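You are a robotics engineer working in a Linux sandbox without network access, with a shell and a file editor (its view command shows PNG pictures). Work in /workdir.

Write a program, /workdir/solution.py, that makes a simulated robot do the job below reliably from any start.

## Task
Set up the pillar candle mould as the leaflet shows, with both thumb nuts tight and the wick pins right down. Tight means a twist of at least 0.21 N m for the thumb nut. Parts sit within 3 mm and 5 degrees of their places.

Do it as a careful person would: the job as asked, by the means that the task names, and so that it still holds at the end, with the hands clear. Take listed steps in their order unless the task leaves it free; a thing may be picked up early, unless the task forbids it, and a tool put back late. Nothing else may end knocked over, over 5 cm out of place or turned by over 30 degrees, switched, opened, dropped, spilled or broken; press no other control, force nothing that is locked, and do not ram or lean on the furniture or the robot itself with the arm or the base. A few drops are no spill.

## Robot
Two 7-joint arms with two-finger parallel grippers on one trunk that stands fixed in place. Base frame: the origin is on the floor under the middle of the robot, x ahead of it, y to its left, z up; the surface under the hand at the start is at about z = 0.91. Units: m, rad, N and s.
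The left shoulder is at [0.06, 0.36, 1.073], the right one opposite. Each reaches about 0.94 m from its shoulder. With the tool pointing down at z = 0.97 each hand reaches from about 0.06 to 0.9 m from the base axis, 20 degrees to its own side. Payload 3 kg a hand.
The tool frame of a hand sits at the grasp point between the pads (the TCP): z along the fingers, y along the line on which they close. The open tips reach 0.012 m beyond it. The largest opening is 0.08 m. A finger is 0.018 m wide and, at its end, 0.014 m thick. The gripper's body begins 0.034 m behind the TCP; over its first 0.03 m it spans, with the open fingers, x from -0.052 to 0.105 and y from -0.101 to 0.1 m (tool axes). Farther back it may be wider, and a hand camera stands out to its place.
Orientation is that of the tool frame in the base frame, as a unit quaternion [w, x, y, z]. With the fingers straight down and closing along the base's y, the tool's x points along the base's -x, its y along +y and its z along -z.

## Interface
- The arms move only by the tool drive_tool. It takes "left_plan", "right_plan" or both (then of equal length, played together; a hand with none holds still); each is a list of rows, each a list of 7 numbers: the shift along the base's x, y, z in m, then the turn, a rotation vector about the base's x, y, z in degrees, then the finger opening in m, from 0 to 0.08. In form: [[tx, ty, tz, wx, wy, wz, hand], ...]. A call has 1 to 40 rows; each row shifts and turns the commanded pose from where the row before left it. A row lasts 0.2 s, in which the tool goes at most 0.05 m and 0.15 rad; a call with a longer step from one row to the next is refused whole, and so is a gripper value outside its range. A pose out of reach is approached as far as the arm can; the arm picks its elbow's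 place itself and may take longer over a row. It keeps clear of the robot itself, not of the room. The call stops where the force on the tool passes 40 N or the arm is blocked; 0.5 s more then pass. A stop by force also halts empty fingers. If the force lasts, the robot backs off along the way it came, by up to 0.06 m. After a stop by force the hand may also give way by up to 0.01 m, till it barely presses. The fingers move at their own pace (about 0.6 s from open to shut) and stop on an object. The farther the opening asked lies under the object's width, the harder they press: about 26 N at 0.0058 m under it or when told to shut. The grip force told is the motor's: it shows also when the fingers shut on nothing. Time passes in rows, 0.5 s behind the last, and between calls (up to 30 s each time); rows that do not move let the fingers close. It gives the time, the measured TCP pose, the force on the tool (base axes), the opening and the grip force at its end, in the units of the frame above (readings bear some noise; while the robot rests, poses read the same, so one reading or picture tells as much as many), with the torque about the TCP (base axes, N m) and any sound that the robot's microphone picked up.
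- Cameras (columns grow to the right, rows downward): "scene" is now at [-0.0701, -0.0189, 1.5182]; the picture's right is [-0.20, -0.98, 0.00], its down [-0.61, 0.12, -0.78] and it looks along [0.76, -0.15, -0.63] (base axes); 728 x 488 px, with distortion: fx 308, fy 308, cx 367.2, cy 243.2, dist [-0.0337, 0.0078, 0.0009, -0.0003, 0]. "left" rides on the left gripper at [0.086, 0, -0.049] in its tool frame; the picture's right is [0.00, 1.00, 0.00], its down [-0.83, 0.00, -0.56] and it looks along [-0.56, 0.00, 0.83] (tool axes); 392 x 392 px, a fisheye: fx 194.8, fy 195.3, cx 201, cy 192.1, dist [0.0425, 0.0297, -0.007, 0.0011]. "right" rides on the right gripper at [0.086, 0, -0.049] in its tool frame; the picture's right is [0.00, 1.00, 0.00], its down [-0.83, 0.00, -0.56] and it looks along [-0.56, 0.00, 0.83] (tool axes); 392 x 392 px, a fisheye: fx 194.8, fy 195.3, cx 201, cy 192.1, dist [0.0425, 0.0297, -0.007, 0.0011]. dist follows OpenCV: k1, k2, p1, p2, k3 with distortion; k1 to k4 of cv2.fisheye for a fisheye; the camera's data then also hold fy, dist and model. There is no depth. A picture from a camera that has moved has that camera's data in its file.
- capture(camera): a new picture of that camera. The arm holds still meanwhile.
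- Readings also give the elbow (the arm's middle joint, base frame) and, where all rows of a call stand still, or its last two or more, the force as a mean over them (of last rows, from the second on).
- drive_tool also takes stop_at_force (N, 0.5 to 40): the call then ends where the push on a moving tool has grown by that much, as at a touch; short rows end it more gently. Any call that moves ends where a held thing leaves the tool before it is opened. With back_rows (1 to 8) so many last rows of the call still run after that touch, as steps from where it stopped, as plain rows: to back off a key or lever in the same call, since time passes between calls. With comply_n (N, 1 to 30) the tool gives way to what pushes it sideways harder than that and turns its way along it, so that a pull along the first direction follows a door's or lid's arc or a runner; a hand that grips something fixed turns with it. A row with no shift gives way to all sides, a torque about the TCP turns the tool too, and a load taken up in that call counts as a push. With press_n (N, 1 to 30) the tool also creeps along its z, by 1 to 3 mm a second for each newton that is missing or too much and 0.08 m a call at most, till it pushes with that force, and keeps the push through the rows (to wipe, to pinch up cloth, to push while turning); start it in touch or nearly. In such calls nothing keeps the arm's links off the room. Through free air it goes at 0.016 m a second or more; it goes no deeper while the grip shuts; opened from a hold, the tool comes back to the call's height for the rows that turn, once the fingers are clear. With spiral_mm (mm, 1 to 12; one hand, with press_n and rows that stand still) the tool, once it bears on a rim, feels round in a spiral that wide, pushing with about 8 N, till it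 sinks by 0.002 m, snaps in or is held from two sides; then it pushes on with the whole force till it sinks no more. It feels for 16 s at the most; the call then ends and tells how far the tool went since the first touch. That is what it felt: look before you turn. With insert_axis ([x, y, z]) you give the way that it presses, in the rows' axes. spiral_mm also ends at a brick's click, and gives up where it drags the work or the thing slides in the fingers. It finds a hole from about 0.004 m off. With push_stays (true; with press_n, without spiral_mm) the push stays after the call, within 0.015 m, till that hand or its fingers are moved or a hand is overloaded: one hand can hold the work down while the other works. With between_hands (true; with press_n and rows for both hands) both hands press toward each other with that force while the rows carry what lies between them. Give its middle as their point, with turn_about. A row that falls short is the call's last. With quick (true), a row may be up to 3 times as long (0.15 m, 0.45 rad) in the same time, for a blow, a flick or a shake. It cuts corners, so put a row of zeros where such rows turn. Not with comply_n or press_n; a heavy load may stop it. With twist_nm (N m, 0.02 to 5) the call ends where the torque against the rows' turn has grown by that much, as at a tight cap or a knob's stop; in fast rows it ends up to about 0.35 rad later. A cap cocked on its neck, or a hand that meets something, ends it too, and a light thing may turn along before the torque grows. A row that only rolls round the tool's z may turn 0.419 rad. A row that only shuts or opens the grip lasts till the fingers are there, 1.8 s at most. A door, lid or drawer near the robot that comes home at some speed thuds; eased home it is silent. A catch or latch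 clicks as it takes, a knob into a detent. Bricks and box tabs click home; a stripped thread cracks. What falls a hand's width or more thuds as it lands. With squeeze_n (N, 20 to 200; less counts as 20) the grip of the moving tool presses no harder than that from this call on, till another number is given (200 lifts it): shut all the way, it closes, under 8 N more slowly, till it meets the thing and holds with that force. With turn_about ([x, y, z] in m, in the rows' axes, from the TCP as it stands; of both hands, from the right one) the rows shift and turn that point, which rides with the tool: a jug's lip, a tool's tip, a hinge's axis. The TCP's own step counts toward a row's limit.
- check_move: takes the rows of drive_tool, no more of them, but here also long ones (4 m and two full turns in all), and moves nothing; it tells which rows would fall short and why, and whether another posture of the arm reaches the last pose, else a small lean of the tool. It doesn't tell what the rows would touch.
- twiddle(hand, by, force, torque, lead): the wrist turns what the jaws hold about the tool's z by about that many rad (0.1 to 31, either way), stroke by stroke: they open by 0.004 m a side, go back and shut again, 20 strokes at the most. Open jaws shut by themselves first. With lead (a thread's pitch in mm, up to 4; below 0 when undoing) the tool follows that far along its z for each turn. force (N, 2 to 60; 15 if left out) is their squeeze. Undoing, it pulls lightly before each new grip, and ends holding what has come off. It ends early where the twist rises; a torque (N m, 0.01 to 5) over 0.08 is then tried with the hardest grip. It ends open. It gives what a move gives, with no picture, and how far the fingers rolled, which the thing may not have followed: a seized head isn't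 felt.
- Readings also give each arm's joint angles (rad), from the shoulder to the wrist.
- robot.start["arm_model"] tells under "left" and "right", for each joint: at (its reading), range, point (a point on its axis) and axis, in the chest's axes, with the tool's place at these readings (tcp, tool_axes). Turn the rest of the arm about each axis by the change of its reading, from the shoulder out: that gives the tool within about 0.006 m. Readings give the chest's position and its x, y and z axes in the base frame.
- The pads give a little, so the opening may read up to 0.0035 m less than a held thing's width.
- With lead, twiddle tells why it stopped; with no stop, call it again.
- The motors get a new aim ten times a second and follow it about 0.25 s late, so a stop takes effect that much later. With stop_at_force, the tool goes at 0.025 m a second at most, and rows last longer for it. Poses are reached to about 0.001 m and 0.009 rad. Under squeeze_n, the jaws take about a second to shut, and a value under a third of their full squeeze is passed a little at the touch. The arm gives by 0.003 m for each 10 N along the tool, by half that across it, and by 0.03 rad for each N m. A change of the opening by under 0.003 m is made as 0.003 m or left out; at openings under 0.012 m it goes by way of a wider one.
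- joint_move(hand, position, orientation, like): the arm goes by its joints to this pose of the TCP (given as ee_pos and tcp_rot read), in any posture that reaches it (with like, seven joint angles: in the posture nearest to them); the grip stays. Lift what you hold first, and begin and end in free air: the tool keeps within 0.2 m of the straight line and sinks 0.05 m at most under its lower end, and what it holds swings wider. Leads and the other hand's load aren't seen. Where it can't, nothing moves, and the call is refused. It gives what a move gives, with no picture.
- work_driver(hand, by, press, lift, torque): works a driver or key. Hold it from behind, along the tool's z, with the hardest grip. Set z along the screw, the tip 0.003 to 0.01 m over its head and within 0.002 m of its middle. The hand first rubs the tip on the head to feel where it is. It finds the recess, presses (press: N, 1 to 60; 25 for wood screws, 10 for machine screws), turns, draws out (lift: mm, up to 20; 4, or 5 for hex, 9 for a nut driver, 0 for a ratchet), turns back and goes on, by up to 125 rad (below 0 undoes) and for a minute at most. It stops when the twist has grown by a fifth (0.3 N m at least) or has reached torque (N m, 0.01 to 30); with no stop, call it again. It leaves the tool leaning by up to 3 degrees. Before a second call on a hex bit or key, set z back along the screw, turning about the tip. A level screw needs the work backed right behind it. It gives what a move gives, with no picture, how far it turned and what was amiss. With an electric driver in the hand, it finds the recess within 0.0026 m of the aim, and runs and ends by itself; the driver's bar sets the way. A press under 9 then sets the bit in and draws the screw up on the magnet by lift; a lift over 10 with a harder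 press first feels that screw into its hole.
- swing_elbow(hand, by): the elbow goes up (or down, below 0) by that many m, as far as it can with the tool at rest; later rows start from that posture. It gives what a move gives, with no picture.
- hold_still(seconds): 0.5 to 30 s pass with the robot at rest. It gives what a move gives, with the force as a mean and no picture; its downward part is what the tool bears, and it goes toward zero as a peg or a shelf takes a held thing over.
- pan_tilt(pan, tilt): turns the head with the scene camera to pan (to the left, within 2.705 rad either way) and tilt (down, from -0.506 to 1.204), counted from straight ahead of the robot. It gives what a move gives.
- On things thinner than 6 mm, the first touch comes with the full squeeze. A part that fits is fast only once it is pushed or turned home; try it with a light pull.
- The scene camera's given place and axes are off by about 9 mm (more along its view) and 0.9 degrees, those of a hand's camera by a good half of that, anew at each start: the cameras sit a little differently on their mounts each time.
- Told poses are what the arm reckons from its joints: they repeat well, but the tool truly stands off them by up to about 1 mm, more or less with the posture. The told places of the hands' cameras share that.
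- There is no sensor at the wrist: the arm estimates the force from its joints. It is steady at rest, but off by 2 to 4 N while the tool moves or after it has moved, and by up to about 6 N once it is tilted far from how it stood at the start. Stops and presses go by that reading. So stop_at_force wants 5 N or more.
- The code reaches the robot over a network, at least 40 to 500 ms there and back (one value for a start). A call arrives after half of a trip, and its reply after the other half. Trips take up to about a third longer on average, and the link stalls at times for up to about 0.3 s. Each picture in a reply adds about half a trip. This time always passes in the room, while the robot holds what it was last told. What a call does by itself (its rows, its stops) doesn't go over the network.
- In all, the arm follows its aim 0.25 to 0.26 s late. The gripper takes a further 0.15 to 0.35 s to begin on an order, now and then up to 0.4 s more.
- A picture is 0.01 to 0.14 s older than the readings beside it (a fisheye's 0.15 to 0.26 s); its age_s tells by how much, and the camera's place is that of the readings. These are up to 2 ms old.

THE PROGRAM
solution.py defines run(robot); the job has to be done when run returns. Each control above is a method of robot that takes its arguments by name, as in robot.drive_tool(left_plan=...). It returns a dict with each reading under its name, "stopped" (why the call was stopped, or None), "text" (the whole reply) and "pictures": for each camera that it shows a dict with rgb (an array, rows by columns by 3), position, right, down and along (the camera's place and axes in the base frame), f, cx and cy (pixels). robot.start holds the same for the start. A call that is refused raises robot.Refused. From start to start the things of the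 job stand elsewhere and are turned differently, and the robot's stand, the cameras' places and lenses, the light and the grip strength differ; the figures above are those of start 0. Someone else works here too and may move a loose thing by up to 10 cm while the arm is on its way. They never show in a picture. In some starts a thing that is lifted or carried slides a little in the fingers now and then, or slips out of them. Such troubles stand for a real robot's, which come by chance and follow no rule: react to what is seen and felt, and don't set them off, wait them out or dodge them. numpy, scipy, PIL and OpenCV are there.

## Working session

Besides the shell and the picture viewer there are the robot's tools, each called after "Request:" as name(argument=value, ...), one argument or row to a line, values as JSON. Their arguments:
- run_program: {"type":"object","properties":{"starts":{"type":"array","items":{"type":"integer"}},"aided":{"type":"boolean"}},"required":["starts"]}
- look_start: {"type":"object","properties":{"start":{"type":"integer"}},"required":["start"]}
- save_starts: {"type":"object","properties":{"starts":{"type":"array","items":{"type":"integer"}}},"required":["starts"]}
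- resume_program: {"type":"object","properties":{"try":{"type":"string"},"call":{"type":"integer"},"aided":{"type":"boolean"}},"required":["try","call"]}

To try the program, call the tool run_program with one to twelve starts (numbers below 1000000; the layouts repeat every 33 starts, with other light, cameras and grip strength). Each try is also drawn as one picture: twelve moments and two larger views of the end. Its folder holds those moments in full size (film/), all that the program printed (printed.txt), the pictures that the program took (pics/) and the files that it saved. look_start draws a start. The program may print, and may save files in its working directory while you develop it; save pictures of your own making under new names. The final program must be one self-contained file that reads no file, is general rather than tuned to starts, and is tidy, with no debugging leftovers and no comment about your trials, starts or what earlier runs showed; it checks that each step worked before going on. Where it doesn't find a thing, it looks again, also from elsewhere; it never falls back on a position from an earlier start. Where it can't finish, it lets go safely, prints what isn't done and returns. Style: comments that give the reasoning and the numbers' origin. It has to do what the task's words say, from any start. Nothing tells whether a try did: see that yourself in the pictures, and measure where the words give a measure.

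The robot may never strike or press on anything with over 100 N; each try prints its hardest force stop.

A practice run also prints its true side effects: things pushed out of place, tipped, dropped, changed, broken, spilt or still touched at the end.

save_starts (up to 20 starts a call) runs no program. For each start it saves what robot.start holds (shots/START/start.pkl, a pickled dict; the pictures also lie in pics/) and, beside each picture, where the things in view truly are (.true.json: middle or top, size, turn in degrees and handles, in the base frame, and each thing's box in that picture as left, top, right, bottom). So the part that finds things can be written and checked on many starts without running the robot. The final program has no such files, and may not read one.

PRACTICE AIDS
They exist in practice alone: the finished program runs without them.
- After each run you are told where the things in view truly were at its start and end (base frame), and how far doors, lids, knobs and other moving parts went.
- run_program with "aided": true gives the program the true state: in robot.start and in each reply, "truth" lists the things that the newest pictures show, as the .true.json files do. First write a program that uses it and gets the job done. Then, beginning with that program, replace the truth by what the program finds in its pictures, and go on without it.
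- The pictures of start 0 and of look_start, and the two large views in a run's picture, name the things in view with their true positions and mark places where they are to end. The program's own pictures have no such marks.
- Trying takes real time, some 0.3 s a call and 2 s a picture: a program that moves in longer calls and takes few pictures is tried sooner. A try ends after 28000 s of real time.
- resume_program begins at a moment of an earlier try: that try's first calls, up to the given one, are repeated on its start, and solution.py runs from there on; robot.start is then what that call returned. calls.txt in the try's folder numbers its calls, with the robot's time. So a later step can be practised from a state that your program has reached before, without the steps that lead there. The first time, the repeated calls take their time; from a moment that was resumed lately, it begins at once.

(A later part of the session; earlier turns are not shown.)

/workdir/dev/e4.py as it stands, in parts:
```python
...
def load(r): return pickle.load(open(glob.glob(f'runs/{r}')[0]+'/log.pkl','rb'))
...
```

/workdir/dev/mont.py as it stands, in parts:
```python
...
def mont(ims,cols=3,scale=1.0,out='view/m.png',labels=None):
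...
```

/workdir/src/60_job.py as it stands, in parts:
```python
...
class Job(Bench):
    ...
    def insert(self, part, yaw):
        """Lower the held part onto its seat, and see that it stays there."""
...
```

View /workdir/runs/030_start200/film.png

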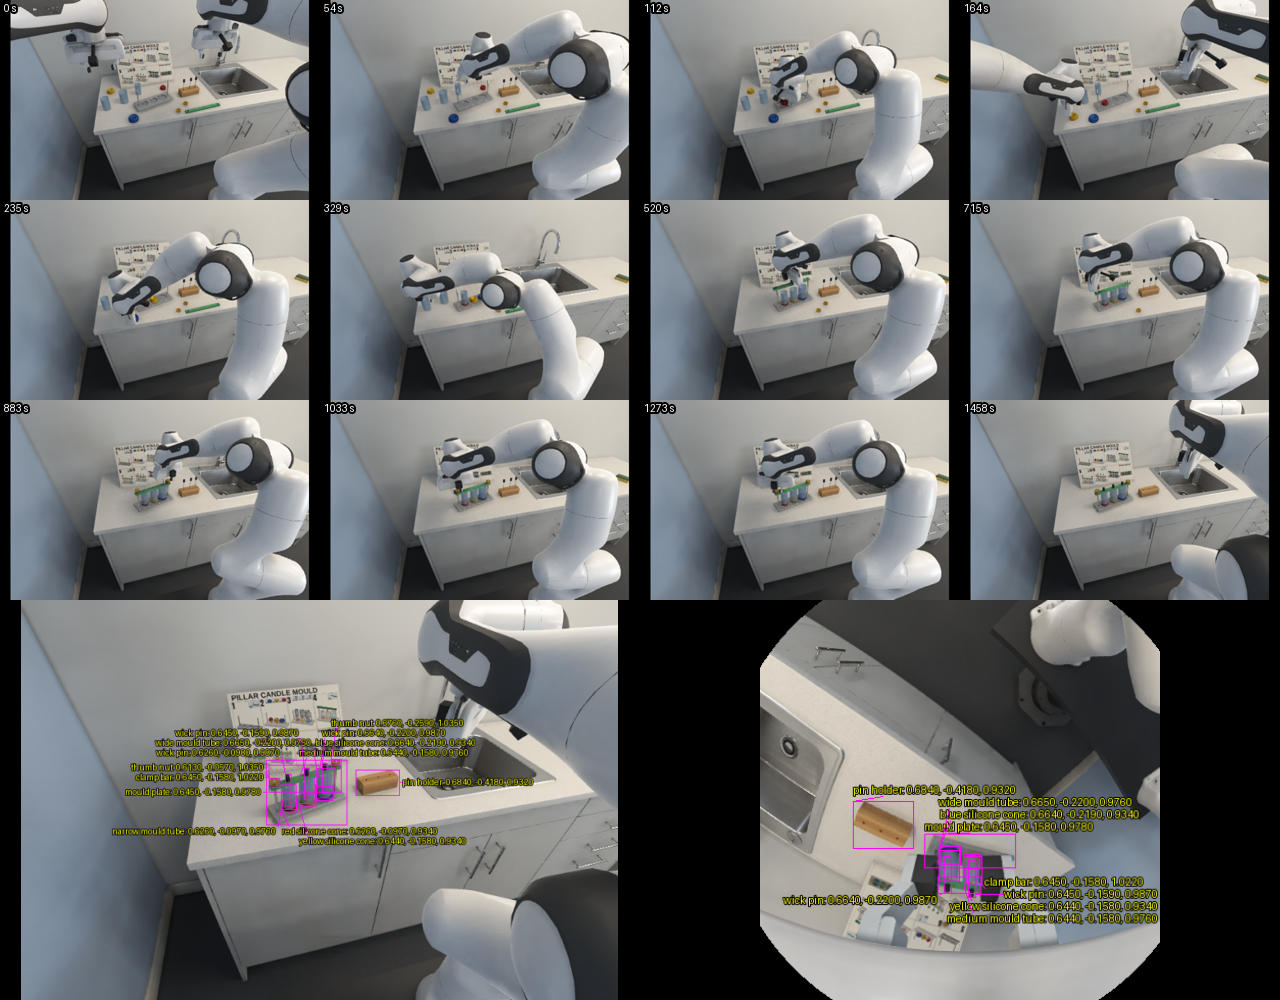

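```bash
cd /workdir && show(){ echo "== $1"; grep -B$3 -A$4 "$2" runs/030_start$1/notes.txt | cut -c1-150; }; show 200 "plate is not" 8 8; show 202 "nut does not go" 32 22;  show 204 "tube does not go" 45 16; show 208 "plate is not" 8 8; show 207 "passed\|40" 3 3 | head -30
```

```text
== 200
1026.8 #550 nut 0 1.594 0.95 80 296
1044.1 #561 wind 0 20 140 0/16 -3/15 -6/15 -2/15 -3/15 -2/15 -2/15 31/21
1051.3 #564 stack [-0.3345,-0.6807] 0.09945 0.6854 410
1055.0 #566 stack [0.1306,0.2966] -0.02646 0.6436 404
1055.0 #566 nut 0 1.171 0.9167 72 296
1154.0 #641 wind 0 45 None 0/9 4/9 10/9 -0/9 -4/9 -1/9 14/9 2/7 -5/7 10/7 4/7 1/7 -2/7 7/7 14/7 1/7 1/7 0/7 0/7 4/7 12/7 -0/7 5/7 -4/7 1/7 -1/7 9/7 5/
1159.0 #644 stack [1.2665,1.0071] 0.3935 0.07901 405
1159.0 #644 stack [12.7441,4.957] 6.519 0.1332 413
1159.0 #644 MISHAP the plate is not where it was
1177.5 #653 find stack 0.7552 [0.5938,2.1086,0.] -0.4664
1187.4 #655 stack [0.4716,-0.0536] 0.009346 0.7146 410
1190.9 #657 stack [-0.2162,-0.394] 0.1566 0.6324 405
1190.9 #657 nut 0 0.6779 0.9857 70 296
1197.0 #661 stack [-0.0879,0.2696] -0.007398 0.7449 392
1200.5 #663 stack [0.0156,-0.1149] -0.02306 0.6842 380
1200.5 #663 nut 1 0.3776 0.9577 71 296
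1204.8 #667 stack [-0.2441,0.0183] 0.03584 0.687 377
== 202
 490.5 #272 held nut [2.9475,0.0431,-0.] 0.6667 33 0.0285
 490.5 #272 stack [0.2153,0.9358] -0.1105 0.6916 334
 493.0 #274 stack [0.2673,-0.2896] 0.03621 0.6472 343
 500.1 #279 stop stopped in row 4 (right hand): the force on the tool changed 
 500.1 #279 insert nut [0.,0.] short 14.2 [0.2274,-0.1121]
 502.2 #282 stack [-0.3626,0.2033] 0.005743 0.6637 342
 509.6 #287 stop stopped in row 5 (right hand): the force on the tool changed 
 509.6 #287 insert nut [0.,0.] short 14.5 [0.1808,-0.4208]
 511.9 #290 stack [0.2375,-0.3679] 0.005794 0.6647 343
 521.6 #296 stop stopped in row 6 (right hand): the force on the tool changed 
 521.6 #296 rubs 3.3
 526.2 #298 stop stopped in row 5 (right hand): the force on the tool changed 
 526.2 #298 rubs 3.3
 530.8 #300 stop stopped in row 5 (right hand): the force on the tool changed 
 530.8 #300 rubs 3.2
 535.4 #302 stop stopped in row 5 (right hand): the force on the tool changed 
 535.4 #302 insert nut [1.2446,1.5655] short 3.2 [1.2341,2.1416]
 537.9 #305 stack [-0.1327,0.1906] -0.1038 0.6891 341
 545.3 #310 stop stopped in row 5 (right hand): the force on the tool changed 
 545.3 #310 insert nut [-1.2446,-1.5655] short 14.1 [-1.3676,-1.9515]
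 547.5 #313 stack [-0.213,0.028] 0.07151 0.6637 342
 552.2 #316 stop stopped in row 4 (right hand): the force on the tool changed 
 552.2 #316 insert nut [-1.5655,1.2446] short 14.1 [-1.4686,1.0534]
 554.5 #319 stack [0.1508,-0.1354] -0.03778 0.6725 342
 562.3 #324 stop stopped in row 5 (right hand): the force on the tool changed 
 562.3 #324 insert nut [1.5655,-1.2446] short 14.3 [1.1408,-1.4757]
 564.5 #327 stack [0.0826,-0.0029] -0.01241 0.6608 342
 571.7 #332 stop stopped in row 4 (right hand): the force on the tool changed 
 571.7 #332 insert nut [2.4892,3.1311] short 12.1 [2.378,2.0388]
 574.0 #335 stack [-0.1893,0.0714] -0.01108 0.6862 341
 581.3 #340 stop stopped in row 4 (right hand): the force on the tool changed 
 581.3 #340 insert nut [-2.4892,-3.1311] short 14.1 [-3.2151,-3.3221]
 582.2 #341 MISHAP the nut does not go in
 591.6 #345 stop stopped in row 7 (right hand): the force on the tool changed 
 594.5 #347 stop stopped in row 4 (right hand): the force on the tool changed 
 594.5 #347 set down nut [0.5561,-0.5049,0.91] 0 0.003
 598.4 #350 sight nut [-1.0614,0.2487] 1 56
 619.2 #359 find stack 0.5728 [-0.1219,-0.4968,0.] 0.5209
 625.1 #361 sight nut [1.8755,0.1584] 1 61
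 629.0 #364 sight nut [0.6968,-0.069] 1 72
 636.9 #369 grip nut right 0.01 [-3.3737,0.,0.] 0.0289
 636.9 #370 hold [-0.3808,0.276,13.898] 1 32
 643.6 #374 held nut [2.8928,-1.0213,-0.] 0.9394 33 0.0285
 643.6 #374 stack [0.6318,0.4378] -0.5498 0.6583 357
 646.1 #376 stack [0.2779,0.1199] -0.02213 0.6254 355
 655.6 #382 stop stopped in row 4 (right hand): the force on the tool changed 
 655.6 #382 rubs 2.502
 660.3 #384 stop stopped in row 4 (right hand): the force on the tool changed 
 660.3 #384 rubs 2.502
 664.8 #386 stop stopped in row 4 (right hand): the force on the tool changed 
 664.8 #386 rubs 2.502
 669.3 #388 stop stopped in row 4 (right hand): the force on the tool changed 
 669.3 #388 insert nut [0.,0.] short 2.502 [-0.5405,-0.3141]
 671.7 #391 stack [0.3508,-0.7182] 0.09702 0.6246 357
 681.4 #397 stop stopped in row 5 (right hand): the force on the tool changed 
== 204
  99.6 #53 PLACED narrow cone 0.2028 0.8444 45
 111.0 #57 sight medium cone [-0.6515,-0.0654] 1 77
 114.5 #60 sight medium cone [-0.1995,0.1135] 1 88
 121.9 #65 grip medium cone right 0.01 [185.2209,20.,0.] 0.0497
 121.9 #66 hold [-7.0427,0.3721,20.1022] 1 63
 131.3 #70 held medium cone [-0.3659,-0.3619,0.] 0.9016 61 0.0489
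 131.3 #70 stack [0.2412,0.7856] 0.2167 0.8396 224
 133.6 #72 stack [-0.2724,-0.1522] 0.01271 0.8249 209
 141.8 #78 insert medium cone [0.,0.] short -0.0999 [0.2356,-0.0023]
 145.2 #81 stack [0.0641,0.1225] 0.01451 0.8255 275
 145.2 #81 PLACED medium cone -0.1768 0.7917 48
 155.2 #84 sight wide cone [-0.029,-0.239] 0.725 80
 158.6 #87 sight wide cone [-0.1518,0.4047] 0.6207 87
 165.8 #92 grip wide cone right 0.008633 [235.5273,20.,0.] 0.0569
 165.8 #93 hold [-7.7786,0.1377,20.2645] 0.6818 66
 176.8 #97 held wide cone [1.2544,0.1883,0.] 0.9848 66 0.0562
 176.8 #97 stack [0.2556,-0.0998] -0.1345 0.8474 97
 179.1 #99 stack [-0.0775,0.0045] -0.1719 0.8574 86
 187.5 #105 insert wide cone [0.,0.] short 0.6214 [-0.25,0.3939]
 191.1 #108 stack [-0.0355,-0.0109] 0.3369 0.8286 140
 191.1 #108 PLACED wide cone 0.2178 0.8039 51
 197.0 #111 sight narrow tube [-0.0468,0.93] 0.8347 121
 200.8 #114 sight narrow tube [-0.0161,-0.1001] 0.6918 146
 205.5 #117 grip narrow tube right 0.01 [81.4627,10.,0.] 0.0413
 205.5 #118 hold [-12.2522,0.2294,69.5288] 0.8081 99
 214.7 #122 held narrow tube [0.378,-0.2875,-0.] 0.9898 98 0.0413
 214.7 #122 stack [-0.9139,-0.0303] 0.01052 0.7268 61
 216.9 #124 stack [0.1593,-0.3087] -0.2667 0.6667 48
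 225.6 #130 insert narrow tube [0.,0.] short -0.1998 [0.3593,-0.329]
 229.2 #133 stack [0.3999,-0.1525] 0.3539 0.8786 217
 229.2 #133 PLACED narrow tube 0.3937 0.9915 118
 236.2 #136 sight medium tube [10.6157,4.0927] 0.03968 126
 236.2 #136 MISHAP the medium tube is not where it was
 255.0 #145 find stack 0.6475 [0.6605,-0.8354,0.] 0.1934
 255.0 #145 identify medium tube 0.84/316t0* 0.16/294t90 0.13/111t90 0.10/153t0
 281.4 #156 identify medium tube 0.69/489t0* 0.69/489t0 0.14/232t0 0.10/439t90
 281.4 #156 closer medium tube 0.6892 489 [0.5699,0.1011,0.95] 0
 288.7 #159 sight medium tube [-0.1736,0.5462] 0.7188 128
 292.3 #162 sight medium tube [-0.0128,0.2119] 0.5328 137
 296.5 #165 grip medium tube right 0.01 [87.1233,10.,0.] 0.0478
 296.5 #166 hold [-12.0587,0.2024,69.2572] 0.6224 98
 303.7 #170 held medium tube [2.6806,0.5571,0.] 0.5146 103 0.0473
 303.7 #170 stack [-0.5147,1.228] -0.2598 0.8069 233
 305.2 #171 stop stopped in row 3 (right hand): the force on the tool changed 
 306.9 #172 stop stopped in row 5 (right hand): the force on the tool changed 
 306.9 #172 MISHAP the medium tube does not go in
 314.5 #175 stop stopped in row 5 (right hand): the force on the tool changed 
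 315.6 #176 stop stopped in row 3 (right hand): the force on the tool changed 
 315.6 #176 set down medium tube [0.5698,0.1018,0.91] 0 0.0194
 319.2 #179 sight medium tube [-0.1955,0.5448] 0.8468 111
 337.6 #188 find stack 0.7525 [0.4112,-1.1963,0.] 0.3502
 343.5 #190 sight medium tube [-0.0937,0.7494] 0.746 126
 347.1 #193 sight medium tube [-0.1319,0.1387] 0.5903 144
 354.2 #198 grip medium tube right 0.01 [87.1872,10.,0.] 0.0478
 354.2 #199 hold [-12.2951,0.5217,68.9058] 0.6633 98
 361.4 #203 held medium tube [0.4878,-0.1886,-0.] 0.4286 98 0.0478
 361.4 #203 stack [-0.4659,1.0657] -0.433 0.8723 202
 363.6 #205 stack [-0.06,-0.1159] 0.002103 0.8585 205
 372.5 #211 insert medium tube [0.,0.] short 0.3047 [0.3241,-0.3992]
 376.3 #214 stack [0.0556,0.1886] 0.05251 0.6977 397
 376.3 #214 PLACED medium tube 0.5365 0.4127 126
 381.8 #217 sight wide tube [-0.8534,0.5462] 0.7381 126
== 208
 671.7 #412 nut 1 0.4543 0.75 72 296
 690.2 #428 wind 1 20 240 0/10 1/10 -1/10 4/10 -5/10 -4/10 -5/10 10/10 1/10 12/10 23/10 -2/10 13/17
 700.0 #431 stack [0.0973,-0.5426] -0.3699 0.6809 341
 702.9 #433 stack [0.0752,-0.2478] -0.09844 0.675 320
 702.9 #433 nut 0 1.272 0.8472 72 296
 718.1 #445 wind 0 20 160 0/10 -6/7 10/7 9/7 -0/7 -1/7 -13/7 1/7 22/24
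 721.5 #448 stack [6.0675,-5.7301] 3.909 0.1105 324
 721.5 #448 stack [16.4587,-5.3848] 9.572 0.141 357
 721.5 #448 MISHAP the plate is not where it was
 737.0 #457 find stack 0.7785 [-1.5835,-1.351,0.] -0.5902
 746.2 #459 stack [0.1538,-0.5937] 0.06721 0.6799 337
 749.0 #461 stack [-0.1159,-0.0943] -0.2484 0.7152 316
 749.0 #461 nut 0 1.237 0.9028 72 296
 753.9 #465 stack [-0.2113,0.2323] 0.313 0.7201 418
 756.7 #467 stack [0.0451,-0.0379] 0.108 0.6578 415
 756.7 #467 nut 1 0.2363 0.8108 74 296
 759.7 #471 stack [-0.119,0.0831] 0.003949 0.649 416
== 207
  30.7 #19 identify holder 0.89/428t0* 0.25/389t0 0.25/352t0 0.00/0t0
  30.7 #19 identify plate 0.86/1499t0* 0.62/1513t0 0.23/1303t0 0.20/1305t0
  30.7 #19 identify nut 1.00/79t0* 0.96/72t0* 0.00/23t0 0.00/0t0 0.00/0t0
  30.7 #19 identify narrow tube 0.94/328t0* 0.85/379t0* 0.80/428t0* 0.48/404t0 0.46/353t0 0.45/357t0
  30.7 #19 identify pin 1.00/96t0* 1.00/93t0* 1.00/93t0*
  58.8 #27 mounts [-0.0007,-0.0058,0.0025,-0.0164,0.0075,-0.001] [0.0056,-0.0018,-0.0049,-0.0125,0.0031,-0.0038]
  66.2 #29 sight narrow cone [-0.2764,-0.042] 1 81
  69.5 #32 sight narrow cone [-0.01,0.4448] 1 91
  77.1 #37 grip narrow cone right 0.01 [76.6403,10.,0.] 0.0422
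  77.1 #38 hold [-3.4864,0.218,20.0003] 1 56
  86.2 #42 held narrow cone [0.0013,-0.072,0.] 1 56 0.0422
  86.2 #42 stack [-0.1709,-0.3556] -0.326 0.9381 97
  88.3 #44 stack [-0.3112,0.3264] -0.1813 0.8667 90
  92.5 #47 insert narrow cone [0.,0.] short -0.2009 [0.4671,-0.1403]
  95.7 #50 stack [0.4929,0.1102] 0.4416 0.8268 179
  95.7 #50 PLACED narrow cone 0.1018 0.8298 47
 105.8 #53 sight medium cone [-0.9421,-0.7956] 1 84
--
 117.0 #61 grip medium cone right 0.008431 [151.1954,10.,0.] 0.0494
 117.0 #62 hold [-3.7761,0.2251,20.2518] 1 59
 125.0 #66 held medium cone [-0.553,-0.1995,0.] 0.9492 59 0.0494
 125.0 #66 stack [-0.0626,0.4781] -0.03163 0.8407 182
 127.2 #68 stack [-0.2012,-0.2528] 0.1924 0.8286 175
 134.2 #73 insert medium cone [0.,0.] short 0.1002 [0.24,-0.3336]
 138.0 #76 stack [0.3395,0.2394] -0.128 0.8417 240
 138.0 #76 PLACED medium cone -0.3474 0.8039 51
 143.9 #79 sight wide cone [-0.0817,0.4417] 1 84
 147.2 #82 sight wide cone [-0.0431,0.2122] 1 90
--
```

```bash
cd /workdir && grep -n " stop " runs/030_start207/notes.txt | cut -c1-140; python3 - <<'EOF'
import pickle
log=pickle.load(open('runs/030_start207/log.pkl','rb'))
for i,(n,kw,o) in enumerate(log):
    if o.get('stopped'): print(i,n,{k:v for k,v in kw.items() if 'plan' not in k},o['stopped'][:300])
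EOF
cat dev/calls.py; cat dev/mont.py
```

```text
72: 296.0 #184 stop stopped in row 8 (right hand): the force on the tool passed  
79: 320.8 #204 stop stopped in row 5 (right hand): the force on the tool changed 
87: 356.4 #224 stop stopped in row 4 (right hand): the force on the tool changed 
89: 360.6 #226 stop stopped in row 4 (right hand): the force on the tool changed 
110: 426.6 #274 stop stopped in row 5 (right hand): the force on the tool changed 
184 drive_tool {'stop_at_force': 8} stopped in row 8 (right hand): the force on the tool passed its limit at 40 N (the readings are from after the stop); the commanded pose is now the measured one
204 drive_tool {'stop_at_force': 6} stopped in row 5 (right hand): the force on the tool changed by as much as was asked; the commanded pose now lies on the row's line, as far along as the tool got
224 drive_tool {'stop_at_force': 6} stopped in row 4 (right hand): the force on the tool changed by as much as was asked; the commanded pose now lies on the row's line, as far along as the tool got
226 drive_tool {'stop_at_force': 6} stopped in row 4 (right hand): the force on the tool changed by as much as was asked; the commanded pose now lies on the row's line, as far along as the tool got
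274 drive_tool {'stop_at_force': 6} stopped in row 5 (right hand): the force on the tool changed by as much as was asked; the commanded pose now lies on the row's line, as far along as the tool got
import pickle,numpy as np,sys,glob
def show(r,a,b,key=None):
    L=pickle.load(open(glob.glob(f'runs/{r}')[0]+'/log.pkl','rb'))
    for i in range(a,min(b,len(L))):
        n,k,o=L[i]
        if n=='capture':
            if key: print(i,'cap',[(t['centre'],t.get('yaw'),t.get('tilt')) for t in o.get('truth',[]) if key in t['name']])
            continue
        s='left' if 'left_plan' in k else 'right'; r=np.array(k.get(s+'_plan',[[0]*7]))
        x=[l[:170] for l in o['text'].split('\n') if 'reach' in l or l.startswith('stopped') or 'sound' in l]
        print(i,o['t'],s[0],len(r),r.sum(0)[:3].round(3),r.sum(0)[5].round(),r[-1,6].round(3),[f'{a[:4]}{b}' for a,b in k.items() if 'plan' not in a],o[s+'_ee_pos'],o[s+'_width'],o[s+'_grasp_force'],o[s+'_force'],*x)
if __name__=='__main__': show(sys.argv[1],int(sys.argv[2]),int(sys.argv[3]),*sys.argv[4:])
import sys,pickle,numpy as np,cv2
def mont(ims,cols=3,scale=1.0,out='view/m.png',labels=None):
    ims=[cv2.resize(np.ascontiguousarray(i),None,fx=scale,fy=scale,interpolation=cv2.INTER_CUBIC) for i in ims]
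    h=max(i.shape[0] for i in ims); w=max(i.shape[1] for i in ims)
    rows=(len(ims)+cols-1)//cols
    W=np.zeros((rows*h,cols*w,3),np.uint8)
    for k,i in enumerate(ims):
        if i.ndim==2: i=np.dstack([i]*3)
        i=i.copy()
        if labels: cv2.putText(i,str(labels[k]),(4,14),cv2.FONT_HERSHEY_SIMPLEX,0.5,(255,0,255),1)
        W[(k//cols)*h:(k//cols)*h+i.shape[0],(k%cols)*w:(k%cols)*w+i.shape[1]]=i
    cv2.imwrite(out,W[...,::-1])
```

```bash
cd /workdir && python3 dev/calls.py 030_start200 638 645; python3 dev/calls.py 030_start208 443 449
```

```text
638 1149.2 r 2 [0. 0. 0.] -4.0 0.0 [] [0.6106, -0.061, 1.0404] 0.0287 30.8 [-3.5, -4.3, -0.2]
639 1150.5 r 2 [0. 0. 0.] -4.0 0.0 [] [0.6103, -0.0611, 1.0405] 0.0287 31.1 [-3.7, -5.3, 1.0]
640 1151.7 r 2 [0. 0. 0.] -4.0 0.0 [] [0.6102, -0.0611, 1.0405] 0.0287 31.5 [-3.2, -5.0, 1.4]
641 1154.0 r 3 [0. 0. 0.] 0.0 0.04 [] [0.6102, -0.0611, 1.0405] 0.0407 0.0 [-0.3, 0.3, 0.3]
642 1157.5 r 13 [0. 0. 0.] 292.0 0.04 [] [0.6106, -0.0615, 1.0414] 0.0408 0.5 [-3.5, -3.5, 2.7]
643 1159.0 r 3 [ 0. -0. -0.] 0.0 0.04 ['stop8'] [0.6104, -0.0613, 1.0413] 0.0408 0.2 [-3.4, -3.2, 2.3]
443 714.1 r 2 [0. 0. 0.] -20.0 0.0 [] [0.6773, -0.0682, 1.0401] 0.0287 16.7 [2.6, 4.4, 1.4]
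444 715.6 r 2 [0. 0. 0.] -20.0 0.0 [] [0.6774, -0.0677, 1.04] 0.0304 21.7 [3.8, 6.7, 0.0]
445 718.1 r 3 [0. 0. 0.] 0.0 0.04 [] [0.6779, -0.0672, 1.0399] 0.0403 0.1 [-0.5, -0.4, 0.4]
446 720.3 r 8 [0. 0. 0.] 168.0 0.04 [] [0.6759, -0.0713, 1.0404] 0.0403 0.5 [-3.8, -3.3, 3.1]
447 721.5 r 3 [0.001 0.    0.   ] 0.0 0.04 ['stop8'] [0.6761, -0.0711, 1.0405] 0.0403 0.0 [-3.6, -2.4, 1.9]
```

```bash
cd /workdir && sed -n 62,90p runs/030_start207/notes.txt | cut -c1-150; python3 dev/calls.py 030_start207 176 192; python3 - <<'EOF'
import pickle,sys
sys.path.insert(0,'dev')
from mont import mont
ims=[];lab=[]
for r,ids in (('030_start200',(566,644,657)),('030_start208',(433,448,461))):
    log=pickle.load(open(f'runs/{r}/log.pkl','rb'))
    for i in ids:
        p=log[i][2]['pictures']['right']; ims.append(p['rgb']); lab.append(f'{r} {i} {p.get("age_s")}')
        print(r,i,p['position'],p['along'],log[i-1][2]['right_tcp_rot'],log[i-1][2]['right_joint angles'])
mont(ims,3,1.0,labels=lab)
EOF
```

```text
 258.1 #158 sight wide tube [-0.341,-0.3885] 0.9178 146
 264.8 #163 grip wide tube right 0.01 [214.8308,10.,0.] 0.0554
 264.8 #164 hold [-12.0109,0.2001,68.556] 0.9038 104
 274.7 #168 held wide tube [1.245,0.0622,0.] 0.6923 104 0.0554
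 274.7 #168 stack [0.7711,-0.4911] -0.3316 0.6822 107
 276.8 #170 stack [-0.3775,0.0267] 0.241 0.6686 104
 285.2 #176 insert wide tube [0.,0.] short 0.0005072 [0.4964,0.2149]
 288.6 #179 stack [-0.1217,0.0194] 0.1419 0.6518 247
 288.6 #179 PLACED wide tube 0.2974 0.6562 128
 293.1 #182 sight bar [-0.0432,0.163] 0.972 107
 296.0 #184 stop stopped in row 8 (right hand): the force on the tool passed  
 296.0 #185 sight bar [-0.1897,0.173] 0.9109 101
 302.4 #190 grip bar right 0.01 [77.2864,10.,0.] 0.0198
 302.4 #191 hold [-3.3699,0.227,15.0438] 0.85 80
 308.4 #195 held bar [0.4712,0.2301,-0.] 0.8 80 0.0198
 308.4 #195 stack [0.0664,0.0001] -0.07259 0.7293 181
 310.6 #197 stack [-0.055,-0.0724] 0.1645 0.5872 172
 320.8 #204 stop stopped in row 5 (right hand): the force on the tool changed 
 320.8 #204 rubs 6.9
 325.3 #206 rubs 1.7
 329.4 #208 rubs 1.7
 333.6 #210 insert bar [0.,0.] short 1.6 [0.1057,0.328]
 336.9 #213 stack [0.049,-0.1414] -0.02227 0.6243 173
 347.9 #220 rubs 1.7
 352.1 #222 rubs 1.7
 356.4 #224 stop stopped in row 4 (right hand): the force on the tool changed 
 356.4 #224 rubs 1.6
 360.6 #226 stop stopped in row 4 (right hand): the force on the tool changed 
 360.6 #226 insert bar [0.,0.] short 1.6 [0.0569,0.6695]
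176 285.2 r 5 [ 0.     0.    -0.005] 0.0 0.0 ['stop6'] [0.6995, -0.2596, 1.0056] 0.0554 27.1 [-0.8, 0.2, -0.7]
177 286.8 r 3 [0. 0. 0.] 0.0 0.067 [] [0.6993, -0.2598, 1.0043] 0.0674 0.1 [-1.0, 0.1, -2.2]
178 288.6 r 6 [0.    0.    0.045] 0.0 0.067 [] [0.6986, -0.2598, 1.0496] 0.0674 0.0 [1.2, -0.6, -2.1]
180 289.8 r 2 [0.    0.    0.022] 0.0 0.067 [] [0.6988, -0.2599, 1.0719] 0.0674 0.1 [-0.9, -0.2, -2.2]
181 293.1 r 14 [-0.161  0.021 -0.122] 23.0 0.042 [] [0.5375, -0.2385, 0.949] 0.0416 0.0 [-0.4, 0.5, -2.2]
183 294.0 r 1 [-0.  0.  0.] -0.0 0.042 [] [0.5375, -0.2385, 0.9491] 0.0416 0.1 [-0.5, 0.4, -2.2]
184 296.0 r 8 [ 0.     0.    -0.027] 0.0 0.042 ['stop8'] [0.5376, -0.2387, 0.9242] 0.0414 0.0 [-1.9, 1.8, -0.3] stopped in row 8 (right hand): the force on the tool passed its limit at 40 N (the readings are from after the stop); the commanded pose is now the measured one
186 297.3 r 3 [-0.001  0.001  0.001] 0.0 0.042 [] [0.5369, -0.2375, 0.9255] 0.0416 0.1 [-1.1, 1.1, -1.5]
187 298.5 r 3 [ 0.  0. -0.] -0.0 0.042 [] [0.537, -0.2375, 0.9255] 0.0416 0.1 [-0.7, 0.8, -1.9]
188 299.7 r 3 [-0.  0. -0.] 0.0 0.042 [] [0.5371, -0.2362, 0.9253] 0.0416 0.1 [-1.3, 1.4, -1.8]
189 300.8 r 3 [-0.    -0.001  0.   ] -0.0 0.042 [] [0.5368, -0.2377, 0.9253] 0.0416 0.0 [-0.6, 1.7, -2.2]
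190 302.4 r 3 [0. 0. 0.] 0.0 0.0 ['sque40'] [0.5368, -0.2377, 0.9254] 0.0198 35.2 [-0.5, 2.1, -2.2]
030_start200 566 [ 0.6766 -0.0025  1.0886] [-0.4194 -0.3753 -0.8266] [0.002, 0.936, 0.353, 0.001] [-0.182, 0.349, 0.763, 1.794, -0.272, 1.105, -3.189]
030_start200 644 [ 0.6762 -0.0034  1.0883] [-0.4195 -0.3801 -0.8244] [0.005, 0.935, 0.353, 0.0] [-0.134, 0.335, 0.707, 1.794, -0.251, 1.105, -3.204]
030_start200 657 [ 6.8000e-01 -2.0000e-04  1.0893e+00] [-0.4162 -0.3748 -0.8284] [0.002, 0.935, 0.354, 0.002] [-0.365, 0.457, 1.002, 1.768, -0.426, 1.147, -3.096]
030_start208 433 [ 0.744  -0.0161  1.0876] [-0.4458 -0.3487 -0.8244] [0.001, 0.945, 0.326, -0.002] [-0.188, 0.583, 0.81, 1.517, -0.438, 1.236, -3.119]
030_start208 448 [ 0.7427 -0.0177  1.0875] [-0.4474 -0.3484 -0.8237] [0.0, 0.945, 0.326, -0.003] [-0.187, 0.574, 0.801, 1.524, -0.426, 1.23, -3.128]
030_start208 461 [ 0.7434 -0.0184  1.0888] [-0.4445 -0.3467 -0.826 ] [0.001, 0.946, 0.324, -0.001] [-0.258, 0.616, 0.906, 1.522, -0.503, 1.25, -3.082]
```

View /workdir/view/m.png

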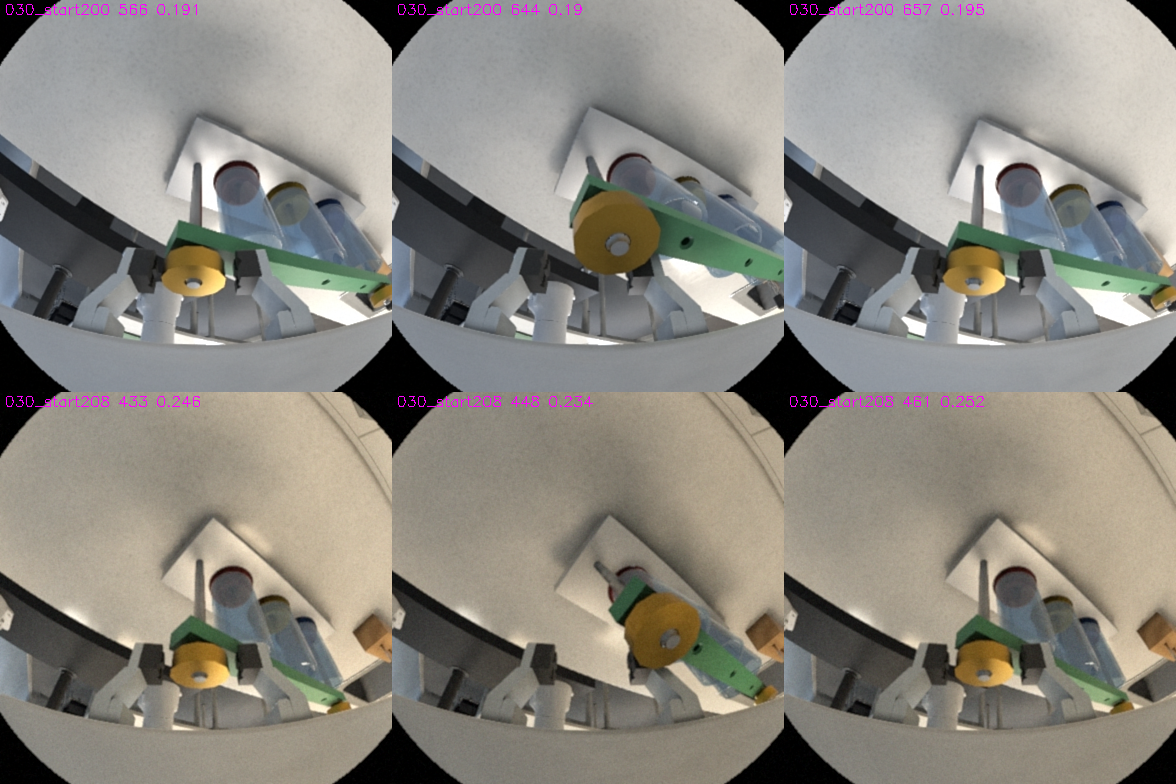

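```bash
cd /workdir && python3 dev/calls.py 030_start200 562 575; python3 dev/calls.py 030_start200 575 640 | awk 'NR%6==0'; echo; python3 dev/calls.py 030_start208 428 449
```

```text
562 1045.7 r 3 [0.    0.    0.029] 0.0 0.04 [] [0.6115, -0.0593, 1.0703] 0.0406 0.0 [-1.3, 1.4, 0.2]
563 1051.3 r 24 [-0.001  0.001  0.006] 148.0 0.04 [] [0.6112, -0.0592, 1.0761] 0.0406 0.2 [-1.2, 1.0, -0.9]
565 1055.0 r 10 [-0.001 -0.001 -0.035] 0.0 0.04 ['stop8'] [0.6111, -0.0602, 1.0412] 0.0406 0.2 [-0.3, 1.0, -0.5]
567 1056.7 r 1 [-0.     0.001  0.   ] 0.0 0.04 [] [0.6111, -0.0602, 1.0412] 0.0406 0.1 [-0.4, 1.0, -0.3]
568 1058.0 r 2 [0. 0. 0.] -8.0 0.04 [] [0.6114, -0.0594, 1.0412] 0.0406 0.1 [0.2, 1.8, 2.8]
569 1059.9 r 3 [0. 0. 0.] 0.0 0.0 ['sque45'] [0.6111, -0.0596, 1.0415] 0.0289 30.6 [-1.3, -0.3, 0.9]
570 1061.1 r 2 [0. 0. 0.] -4.0 0.0 [] [0.6111, -0.0596, 1.0415] 0.0289 30.9 [-1.1, 0.0, 3.7]
571 1062.4 r 2 [0. 0. 0.] -4.0 0.0 [] [0.6111, -0.0595, 1.0415] 0.0289 30.8 [-0.9, 1.0, 0.2]
572 1063.7 r 2 [0. 0. 0.] -4.0 0.0 [] [0.611, -0.0595, 1.0415] 0.0289 31.0 [-0.1, 1.5, -0.2]
573 1065.0 r 2 [0. 0. 0.] -4.0 0.0 [] [0.611, -0.0594, 1.0414] 0.0289 31.2 [-0.5, 1.4, 0.1]
574 1066.2 r 2 [0. 0. 0.] -4.0 0.0 [] [0.611, -0.0593, 1.0414] 0.0289 31.2 [-1.5, -0.1, -0.5]
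580 1074.1 r 2 [0. 0. 0.] -4.0 0.0 [] [0.6103, -0.059, 1.0414] 0.0287 31.0 [-4.6, 0.9, 0.3]
586 1081.8 r 2 [0. 0. 0.] -4.0 0.0 [] [0.6107, -0.0585, 1.0412] 0.0287 31.3 [-0.2, 3.3, 0.5]
592 1089.8 r 2 [0. 0. 0.] -4.0 0.0 [] [0.6107, -0.0579, 1.0411] 0.0287 30.7 [0.1, 3.8, -0.1]
598 1097.5 r 2 [0. 0. 0.] -4.0 0.0 [] [0.6107, -0.0579, 1.041] 0.0287 30.8 [0.6, 3.7, -1.0]
604 1105.3 r 2 [0. 0. 0.] -4.0 0.0 [] [0.6108, -0.0582, 1.0409] 0.0287 31.1 [-1.1, 5.1, 0.0]
610 1113.2 r 2 [0. 0. 0.] -4.0 0.0 [] [0.6112, -0.0586, 1.041] 0.0287 31.3 [1.1, 2.8, 0.2]
616 1120.9 r 2 [0. 0. 0.] -4.0 0.0 [] [0.611, -0.0593, 1.0409] 0.0287 31.0 [-1.5, 0.1, -1.0]
622 1128.8 r 2 [0. 0. 0.] -4.0 0.0 [] [0.611, -0.0599, 1.0408] 0.0287 30.6 [2.1, 0.1, -0.5]
628 1136.4 r 2 [0. 0. 0.] -4.0 0.0 [] [0.6111, -0.0606, 1.041] 0.0287 31.1 [0.5, -2.5, 0.2]
634 1144.1 r 2 [0. 0. 0.] -4.0 0.0 [] [0.6107, -0.0609, 1.0405] 0.0287 31.2 [-2.6, -2.2, 0.0]

428 690.2 r 3 [0. 0. 0.] 0.0 0.04 [] [0.676, -0.2816, 1.0415] 0.0406 0.0 [0.3, -0.1, -0.2]
429 691.4 r 3 [0.   0.   0.03] 0.0 0.04 [] [0.676, -0.2816, 1.0713] 0.0406 0.1 [0.1, -1.0, -1.8]
430 700.0 r 40 [-0.001  0.213  0.005] 266.0 0.04 [] [0.6769, -0.0688, 1.0752] 0.0406 0.1 [-1.1, -1.3, 0.1]
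432 702.9 r 10 [ 0.001 -0.001 -0.035] 0.0 0.04 ['stop8'] [0.6775, -0.0694, 1.0407] 0.0406 0.0 [-1.0, -1.4, 3.4]
434 703.9 r 1 [-0.001 -0.001  0.   ] 0.0 0.04 [] [0.6762, -0.0698, 1.0404] 0.0406 0.4 [0.1, -1.7, 3.6]
435 704.9 r 2 [0. 0. 0.] -8.0 0.04 [] [0.6773, -0.0701, 1.0408] 0.0406 0.2 [0.4, -0.6, 3.1]
436 707.1 r 3 [0. 0. 0.] 0.0 0.0 ['sque20'] [0.6761, -0.0696, 1.0405] 0.029 17.4 [-3.4, -0.7, 3.2]
437 708.1 r 2 [0. 0. 0.] -20.0 0.0 [] [0.676, -0.0692, 1.0404] 0.0287 17.2 [-3.8, -1.3, 4.4]
438 709.1 r 2 [0. 0. 0.] -20.0 0.0 [] [0.6764, -0.069, 1.0404] 0.0287 17.2 [-0.5, 1.5, 4.3]
439 710.1 r 2 [0. 0. 0.] -20.0 0.0 [] [0.6765, -0.0687, 1.0404] 0.0287 16.2 [-1.1, 2.2, 3.6]
440 711.1 r 2 [0. 0. 0.] -20.0 0.0 [] [0.6767, -0.0685, 1.0403] 0.0287 16.1 [2.9, 3.6, 1.3]
441 712.1 r 2 [0. 0. 0.] -20.0 0.0 [] [0.6769, -0.0682, 1.0402] 0.0287 16.4 [1.8, 3.8, 1.1]
442 713.1 r 2 [0. 0. 0.] -20.0 0.0 [] [0.677, -0.0682, 1.0402] 0.0287 17.0 [2.0, 5.7, 0.6]
443 714.1 r 2 [0. 0. 0.] -20.0 0.0 [] [0.6773, -0.0682, 1.0401] 0.0287 16.7 [2.6, 4.4, 1.4]
444 715.6 r 2 [0. 0. 0.] -20.0 0.0 [] [0.6774, -0.0677, 1.04] 0.0304 21.7 [3.8, 6.7, 0.0]
445 718.1 r 3 [0. 0. 0.] 0.0 0.04 [] [0.6779, -0.0672, 1.0399] 0.0403 0.1 [-0.5, -0.4, 0.4]
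446 720.3 r 8 [0. 0. 0.] 168.0 0.04 [] [0.6759, -0.0713, 1.0404] 0.0403 0.5 [-3.8, -3.3, 3.1]
447 721.5 r 3 [0.001 0.    0.   ] 0.0 0.04 ['stop8'] [0.6761, -0.0711, 1.0405] 0.0403 0.0 [-3.6, -2.4, 1.9]
```

```bash
cd /workdir && cat > dev/drift.py <<'EOF'
import pickle,sys,numpy as np
L=pickle.load(open(f'runs/{sys.argv[1]}/log.pkl','rb')); a,b=int(sys.argv[2]),int(sys.argv[3])
aim=np.array(L[0][2]['right_ee_pos'],float); last=np.zeros(3)
for i,(n,k,o) in enumerate(L):
    if n!='drive_tool' or 'right_plan' not in k: continue
    r=np.array(k['right_plan']); p=np.array(o['right_ee_pos'])
    aim=aim+r.sum(0)[:3]
    if o['stopped'] or 'out of reach' in o['text']: aim=p.copy()
    d=(p-aim)*1000
    if a<=i<b and (len(sys.argv)<5 or np.abs(d-last).max()>float(sys.argv[4])): print(i,len(r),(r.sum(0)[:3]*1000).round(1),r.sum(0)[5].round(),r[-1,6].round(3),[f'{x[:4]}{y}' for x,y in k.items() if 'plan' not in x],'off',d.round(1),o['right_force'],'STOP' if o['stopped'] else ''); last=d
EOF
python3 dev/drift.py 030_start200 405 470; python3 - <<'EOF'
import pickle
L=pickle.load(open('/workdir/runs/030_start200/log.pkl','rb'))
for i in (417,418,419,420): print(i,L[i][2]['text'][:900],'\n')
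EOF
```

```text
405 3 [-0.2 -0.1 -0.4] -0.0 0.0 [] off [-0.8 -0.9 -1.3] [-1.6, 1.2, 0.3] 
406 3 [-0.2 -0.   0.4] 0.0 0.0 [] off [-1.5 -0.7 -0.6] [-0.7, 0.7, -0.7] 
407 8 [ 0.   0.  -9.5] 0.0 0.0 ['stop6'] off [-1.  -0.5 -1.6] [-1.6, 1.1, -1.0] 
408 5 [ 0.   0.  -5.5] 0.0 0.0 ['stop6'] off [-1.1 -0.4  0.3] [-2.3, 0.8, 3.8] 
409 3 [0. 0. 0.] 0.0 0.04 [] off [-1.1 -0.6 -1.5] [-1.3, 0.7, 1.1] 
410 6 [ 0.  0. 45.] 0.0 0.04 [] off [-1.8 -0.7 -1.6] [-0.8, 1.1, 0.6] 
412 27 [-64.6 201.7  -9.9] 167.0 0.04 [] off [-0.7 -0.  -0.7] [-1.6, -0.1, -0.6] 
414 10 [  1.   -0.6 -35. ] 0.0 0.04 ['stop8'] off [-1.1 -0.2 -1.1] [-0.3, 0.9, 0.5] 
416 1 [ 0.7 -0.2  0. ] 0.0 0.04 [] off [-0.9 -0.3 -0.9] [-1.7, 0.3, -0.1] 
417 3 [0. 0. 0.] 0.0 0.0 ['sque20'] off [-1.1  0.  -0.9] [-2.0, 0.8, -0.4] 
418 1 [ 0.   0.  -0.5] 0.0 0.0 [] off [-1.1  0.  -0.4] [-2.0, 0.6, -0.5] 
419 13 [0. 0. 0.] -296.0 0.0 [] off [-0.5  0.  -1.7] [-1.0, 1.2, 1.0] 
420 3 [0. 0. 0.] 0.0 0.04 [] off [-0.6 -0.1 -0.7] [0.0, 0.6, -0.1] 
421 13 [0. 0. 0.] 296.0 0.04 [] off [-1.4 -0.2 -1.3] [-1.3, 0.7, 1.2] 
422 3 [-1.1 -0.2 -0.3] 0.0 0.04 ['stop8'] off [-1.  -0.2 -0.5] [-0.8, 1.1, 0.0] 
424 1 [0.7 0.  0. ] 0.0 0.04 [] off [-0.6 -0.6 -0.7] [-0.9, 0.6, -0.6] 
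425 3 [0. 0. 0.] 0.0 0.0 ['sque20'] off [-1.  -0.1 -0.7] [-0.4, 0.1, -0.9] 
426 1 [ 0.   0.  -0.5] 0.0 0.0 [] off [-1.  -0.1 -0.2] [-0.6, -0.2, 1.6] 
427 13 [0. 0. 0.] -296.0 0.0 [] off [-0.5  0.4 -1.5] [0.8, 4.5, 0.6] 
428 3 [0. 0. 0.] 0.0 0.04 [] off [-1.  -0.7 -1.4] [-0.5, 0.7, 0.7] 
429 13 [0. 0. 0.] 296.0 0.04 [] off [-1.1 -0.4 -1.1] [-1.6, 1.5, 0.6] 
430 3 [-1.  -0.2 -0.4] 0.0 0.04 ['stop8'] off [-1.2  0.4 -0.7] [-0.3, 1.2, 0.6] 
432 1 [ 0.8 -0.2  0. ] 0.0 0.04 [] off [-1.   0.1 -0.8] [-1.1, 1.3, 0.6] 
433 3 [0. 0. 0.] 0.0 0.0 ['sque20'] off [-1.2  0.2 -0.8] [0.6, 3.6, 0.7] 
434 1 [ 0.   0.  -0.5] 0.0 0.0 [] off [-1.2  0.2 -0.3] [0.6, 3.3, 2.2] 
435 13 [0. 0. 0.] -296.0 0.0 [] off [-1.4  0.6 -1.5] [-1.4, 2.9, 0.8] 
436 3 [0. 0. 0.] 0.0 0.04 [] off [-0.6 -0.7 -1.3] [-1.3, 1.1, 1.4] 
437 13 [0. 0. 0.] 296.0 0.04 [] off [-0.8  0.1 -0.7] [-1.2, 0.6, 0.1] 
438 3 [-1.1  0.4 -0.7] 0.0 0.04 ['stop8'] off [-0.7 -0.1 -1.3] [-1.0, 0.9, -0.8] 
440 1 [0.1 0.1 0. ] 0.0 0.04 [] off [-0.8 -0.2 -1.4] [-0.9, 0.9, -0.9] 
441 3 [0. 0. 0.] 0.0 0.0 ['sque20'] off [-0.8 -0.2 -1.4] [-1.1, 1.0, -0.9] 
442 1 [ 0.   0.  -0.5] 0.0 0.0 [] off [-0.8 -0.2 -0.9] [-0.9, 1.1, -0.8] 
443 13 [0. 0. 0.] -296.0 0.0 [] off [-0.9  0.4 -1.7] [0.4, 1.9, -0.1] 
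444 3 [0. 0. 0.] 0.0 0.04 [] off [-0.9  0.2 -0.8] [-0.9, 0.9, 1.3] 
445 13 [0. 0. 0.] 296.0 0.04 [] off [-0.2 -0.2 -1. ] [-0.3, 0.8, -0.3] 
446 3 [-0.7 -0.1 -0.6] 0.0 0.04 ['stop8'] off [-1.  -0.  -1.3] [-1.1, 0.4, 0.3] 
448 1 [ 0.3 -0.2  0. ] 0.0 0.04 [] off [-1.3  0.1 -1.4] [-1.1, 0.5, 0.1] 
449 3 [0. 0. 0.] 0.0 0.0 ['sque20'] off [-1.1 -0.1 -1.3] [-0.5, -0.5, 0.5] 
450 1 [ 0.   0.  -0.5] 0.0 0.0 [] off [-1.1 -0.1 -0.8] [-0.6, -0.4, 0.7] 
451 13 [0. 0. 0.] -296.0 0.0 [] off [-1.  -0.3 -2. ] [-0.8, 1.6, 0.2] 
452 3 [0. 0. 0.] 0.0 0.04 [] off [-1.2 -0.4 -0.9] [-0.4, 0.8, 0.2] 
453 13 [0. 0. 0.] 296.0 0.04 [] off [-1.1 -0.1 -1.3] [-1.3, 1.5, -1.1] 
454 3 [-1.  -0.  -0.6] 0.0 0.04 ['stop8'] off [-0.7 -0.5 -0.4] [-1.3, 0.8, 0.7] 
456 1 [-0.2  0.1  0. ] 0.0 0.04 [] off [-0.5 -0.6 -0.5] [-1.2, 0.7, 0.7] 
457 3 [ 0.   0.  29.1] 0.0 0.04 [] off [-1.2 -0.5 -1.4] [-1.3, 0.3, 0.0] 
458 10 [  64.4 -202.3   11. ] -19.0 0.04 [] off [-1.8 -0.  -1.7] [-0.7, 0.3, 0.6] 
460 10 [ -0.2   0.4 -35. ] 0.0 0.04 ['stop8'] off [-0.9 -0.1 -1.7] [-0.5, 1.2, 1.9] 
462 1 [0.6 0.  0. ] 0.0 0.04 [] off [-1.5 -0.1 -1.7] [-0.3, 1.3, 2.0] 
463 3 [0. 0. 0.] 0.0 0.0 ['sque20'] off [-1.2 -0.  -1.6] [0.2, 1.0, 0.1] 
464 1 [ 0.   0.  -0.5] 0.0 0.0 [] off [-1.2 -0.  -1.1] [0.2, 1.2, 0.0] 
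465 13 [0. 0. 0.] -296.0 0.0 [] off [-1.  -0.4 -2.2] [-2.4, 1.3, -0.7] 
466 3 [0. 0. 0.] 0.0 0.04 [] off [-0.6 -0.  -1.4] [-0.2, 0.5, 0.1] 
467 13 [0. 0. 0.] 296.0 0.04 [] off [-0.9 -0.2 -1.5] [-1.2, 0.1, 0.1] 
468 3 [-0.9 -0.1  0.2] 0.0 0.04 ['stop8'] off [-1.2  0.6 -1.4] [-0.2, 1.3, 0.0] 
417 t: 782.5
left_ee_pos: [0.4594, 0.34, 1.4197]
left_tcp_rot: [0.0, 0.343, 0.939, -0.001]
left_force: [0.9, 0.8, -1.5]
left_mean force: [0.79, 0.71, -1.43]
left_wrist_torque: [-0.04, 0.03, -0.16]
left_width: 0.0622
left_grasp_force: 0.1
left_joint angles: [0.169, -0.281, -0.087, 1.445, -0.024, 1.979, -0.625]
left_elbow: [0.0519, 0.369, 1.3989]
right_ee_pos: [0.6142, -0.0581, 1.0481]
right_tcp_rot: [0.002, 0.935, 0.354, 0.003]
right_force: [-2.0, 0.8, -0.4]
right_mean force: [-2.03, 0.65, -0.29]
right_wrist_torque: [-0.22, -0.34, 0.09]
right_width: 0.0289
right_grasp_force: 17.4
right_joint angles: [-0.286, 0.4, 0.899, 1.766, -0.347, 1.138, -3.143]
right_elbow: [0.242, -0.3462, 1.3442]
right joints allow a turn about the tool's z of: [5.411, -0.873]
chest position: [-0.0003, 0.0001, 1.0731]
chest axes: [[1.0, 0.0, 0.0], [0.0, 1.0, 0.0], [0.0, 0.0, 1.0]]
head pan, tilt: [-0.253, 0.689] 

418 t: 783.6
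left_ee_pos: [0.4594, 0.34, 1.4197]
left_tcp_rot: [0.0, 0.343, 0.939, -0.001]
left_force: [0.8, 0.8, -1.5]
left_wrist_torque: [-0.03, 0.01, -0.16]
left_width: 0.0622
left_grasp_force: 0.1
left_joint angles: [0.169, -0.281, -0.087, 1.445, -0.024, 1.979, -0.625]
left_elbow: [0.0519, 0.369, 1.3989]
right_ee_pos: [0.6142, -0.0581, 1.0481]
right_tcp_rot: [0.002, 0.935, 0.354, 0.003]
right_force: [-2.0, 0.6, -0.5]
right_wrist_torque: [-0.19, -0.34, 0.09]
right_width: 0.0289
right_grasp_force: 17.7
right_joint angles: [-0.286, 0.4, 0.899, 1.766, -0.347, 1.138, -3.143]
right_elbow: [0.242, -0.3462, 1.3442]
right joints allow a turn about the tool's z of: [5.411, -0.873]
chest position: [-0.0003, 0.0001, 1.0731]
chest axes: [[1.0, 0.0, 0.0], [0.0, 1.0, 0.0], [0.0, 0.0, 1.0]]
head pan, tilt: [-0.253, 0.689] 

419 t: 787.8
left_ee_pos: [0.4595, 0.34, 1.4197]
left_tcp_rot: [0.0, 0.343, 0.939, -0.001]
left_force: [0.6, 0.8, -2.0]
left_wrist_torque: [-0.22, -0.1, -0.05]
left_width: 0.0622
left_grasp_force: 0.2
left_joint angles: [0.169, -0.281, -0.087, 1.445, -0.024, 1.979, -0.625]
left_elbow: [0.0519, 0.369, 1.3989]
right_ee_pos: [0.6148, -0.0581, 1.0468]
right_tcp_rot: [0.003, 0.603, 0.798, 0.001]
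right_force: [-1.0, 1.2, 1.0]
right_wrist_torque: [-0.17, -0.14, 0.01]
right_width: 0.0288
right_grasp_force: 17.5
right_joint angles: [0.309, 0.274, 0.209, 1.775, -0.068, 1.094, 1.838]
right_elbow: [0.2102, -0.294, 1.355]
right joints allow a turn about the tool's z of: [0.175, -5.934]
chest position: [-0.0003, 0.0001, 1.0731]
chest axes: [[1.0, 0.0, 0.0], [0.0, 1.0, 0.0], [0.0, 0.0, 1.0]]
head pan, tilt: [-0.253, 0.689] 

420 t: 790.2
left_ee_pos: [0.4594, 0.34, 1.4197]
left_tcp_rot: [0.0, 0.343, 0.939, -0.001]
left_force: [0.6, 0.6, -1.8]
left_mean force: [0.6, 0.65, -1.81]
left_wrist_torque: [-0.2, -0.1, -0.05]
left_width: 0.0622
left_grasp_force: 0.0
left_joint angles: [0.169, -0.281, -0.087, 1.445, -0.024, 1.979, -0.625]
left_elbow: [0.0519, 0.369, 1.3989]
right_ee_pos: [0.6147, -0.0582, 1.0478]
right_tcp_rot: [0.002, 0.603, 0.798, 0.0]
right_force: [0.0, 0.6, -0.1]
right_mean force: [-0.31, 0.97, -0.1]
right_wrist_torque: [-0.12, -0.03, 0.08]
right_width: 0.0408
right_grasp_force: 0.1
right_joint angles: [0.309, 0.274, 0.209, 1.773, -0.068, 1.096, 1.838]
right_elbow: [0.2102, -0.294, 1.355]
right joints allow a turn about the tool's z of: [0.175, -5.934]
chest position: [-0.0003, 0.0001, 1.0731]
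chest axes: [[1.0, 0.0, 0.0], [0.0, 1.0, 0.0], [0.0, 0.0, 1.0]]
head pan, tilt: [-0.253, 0.689] 
```

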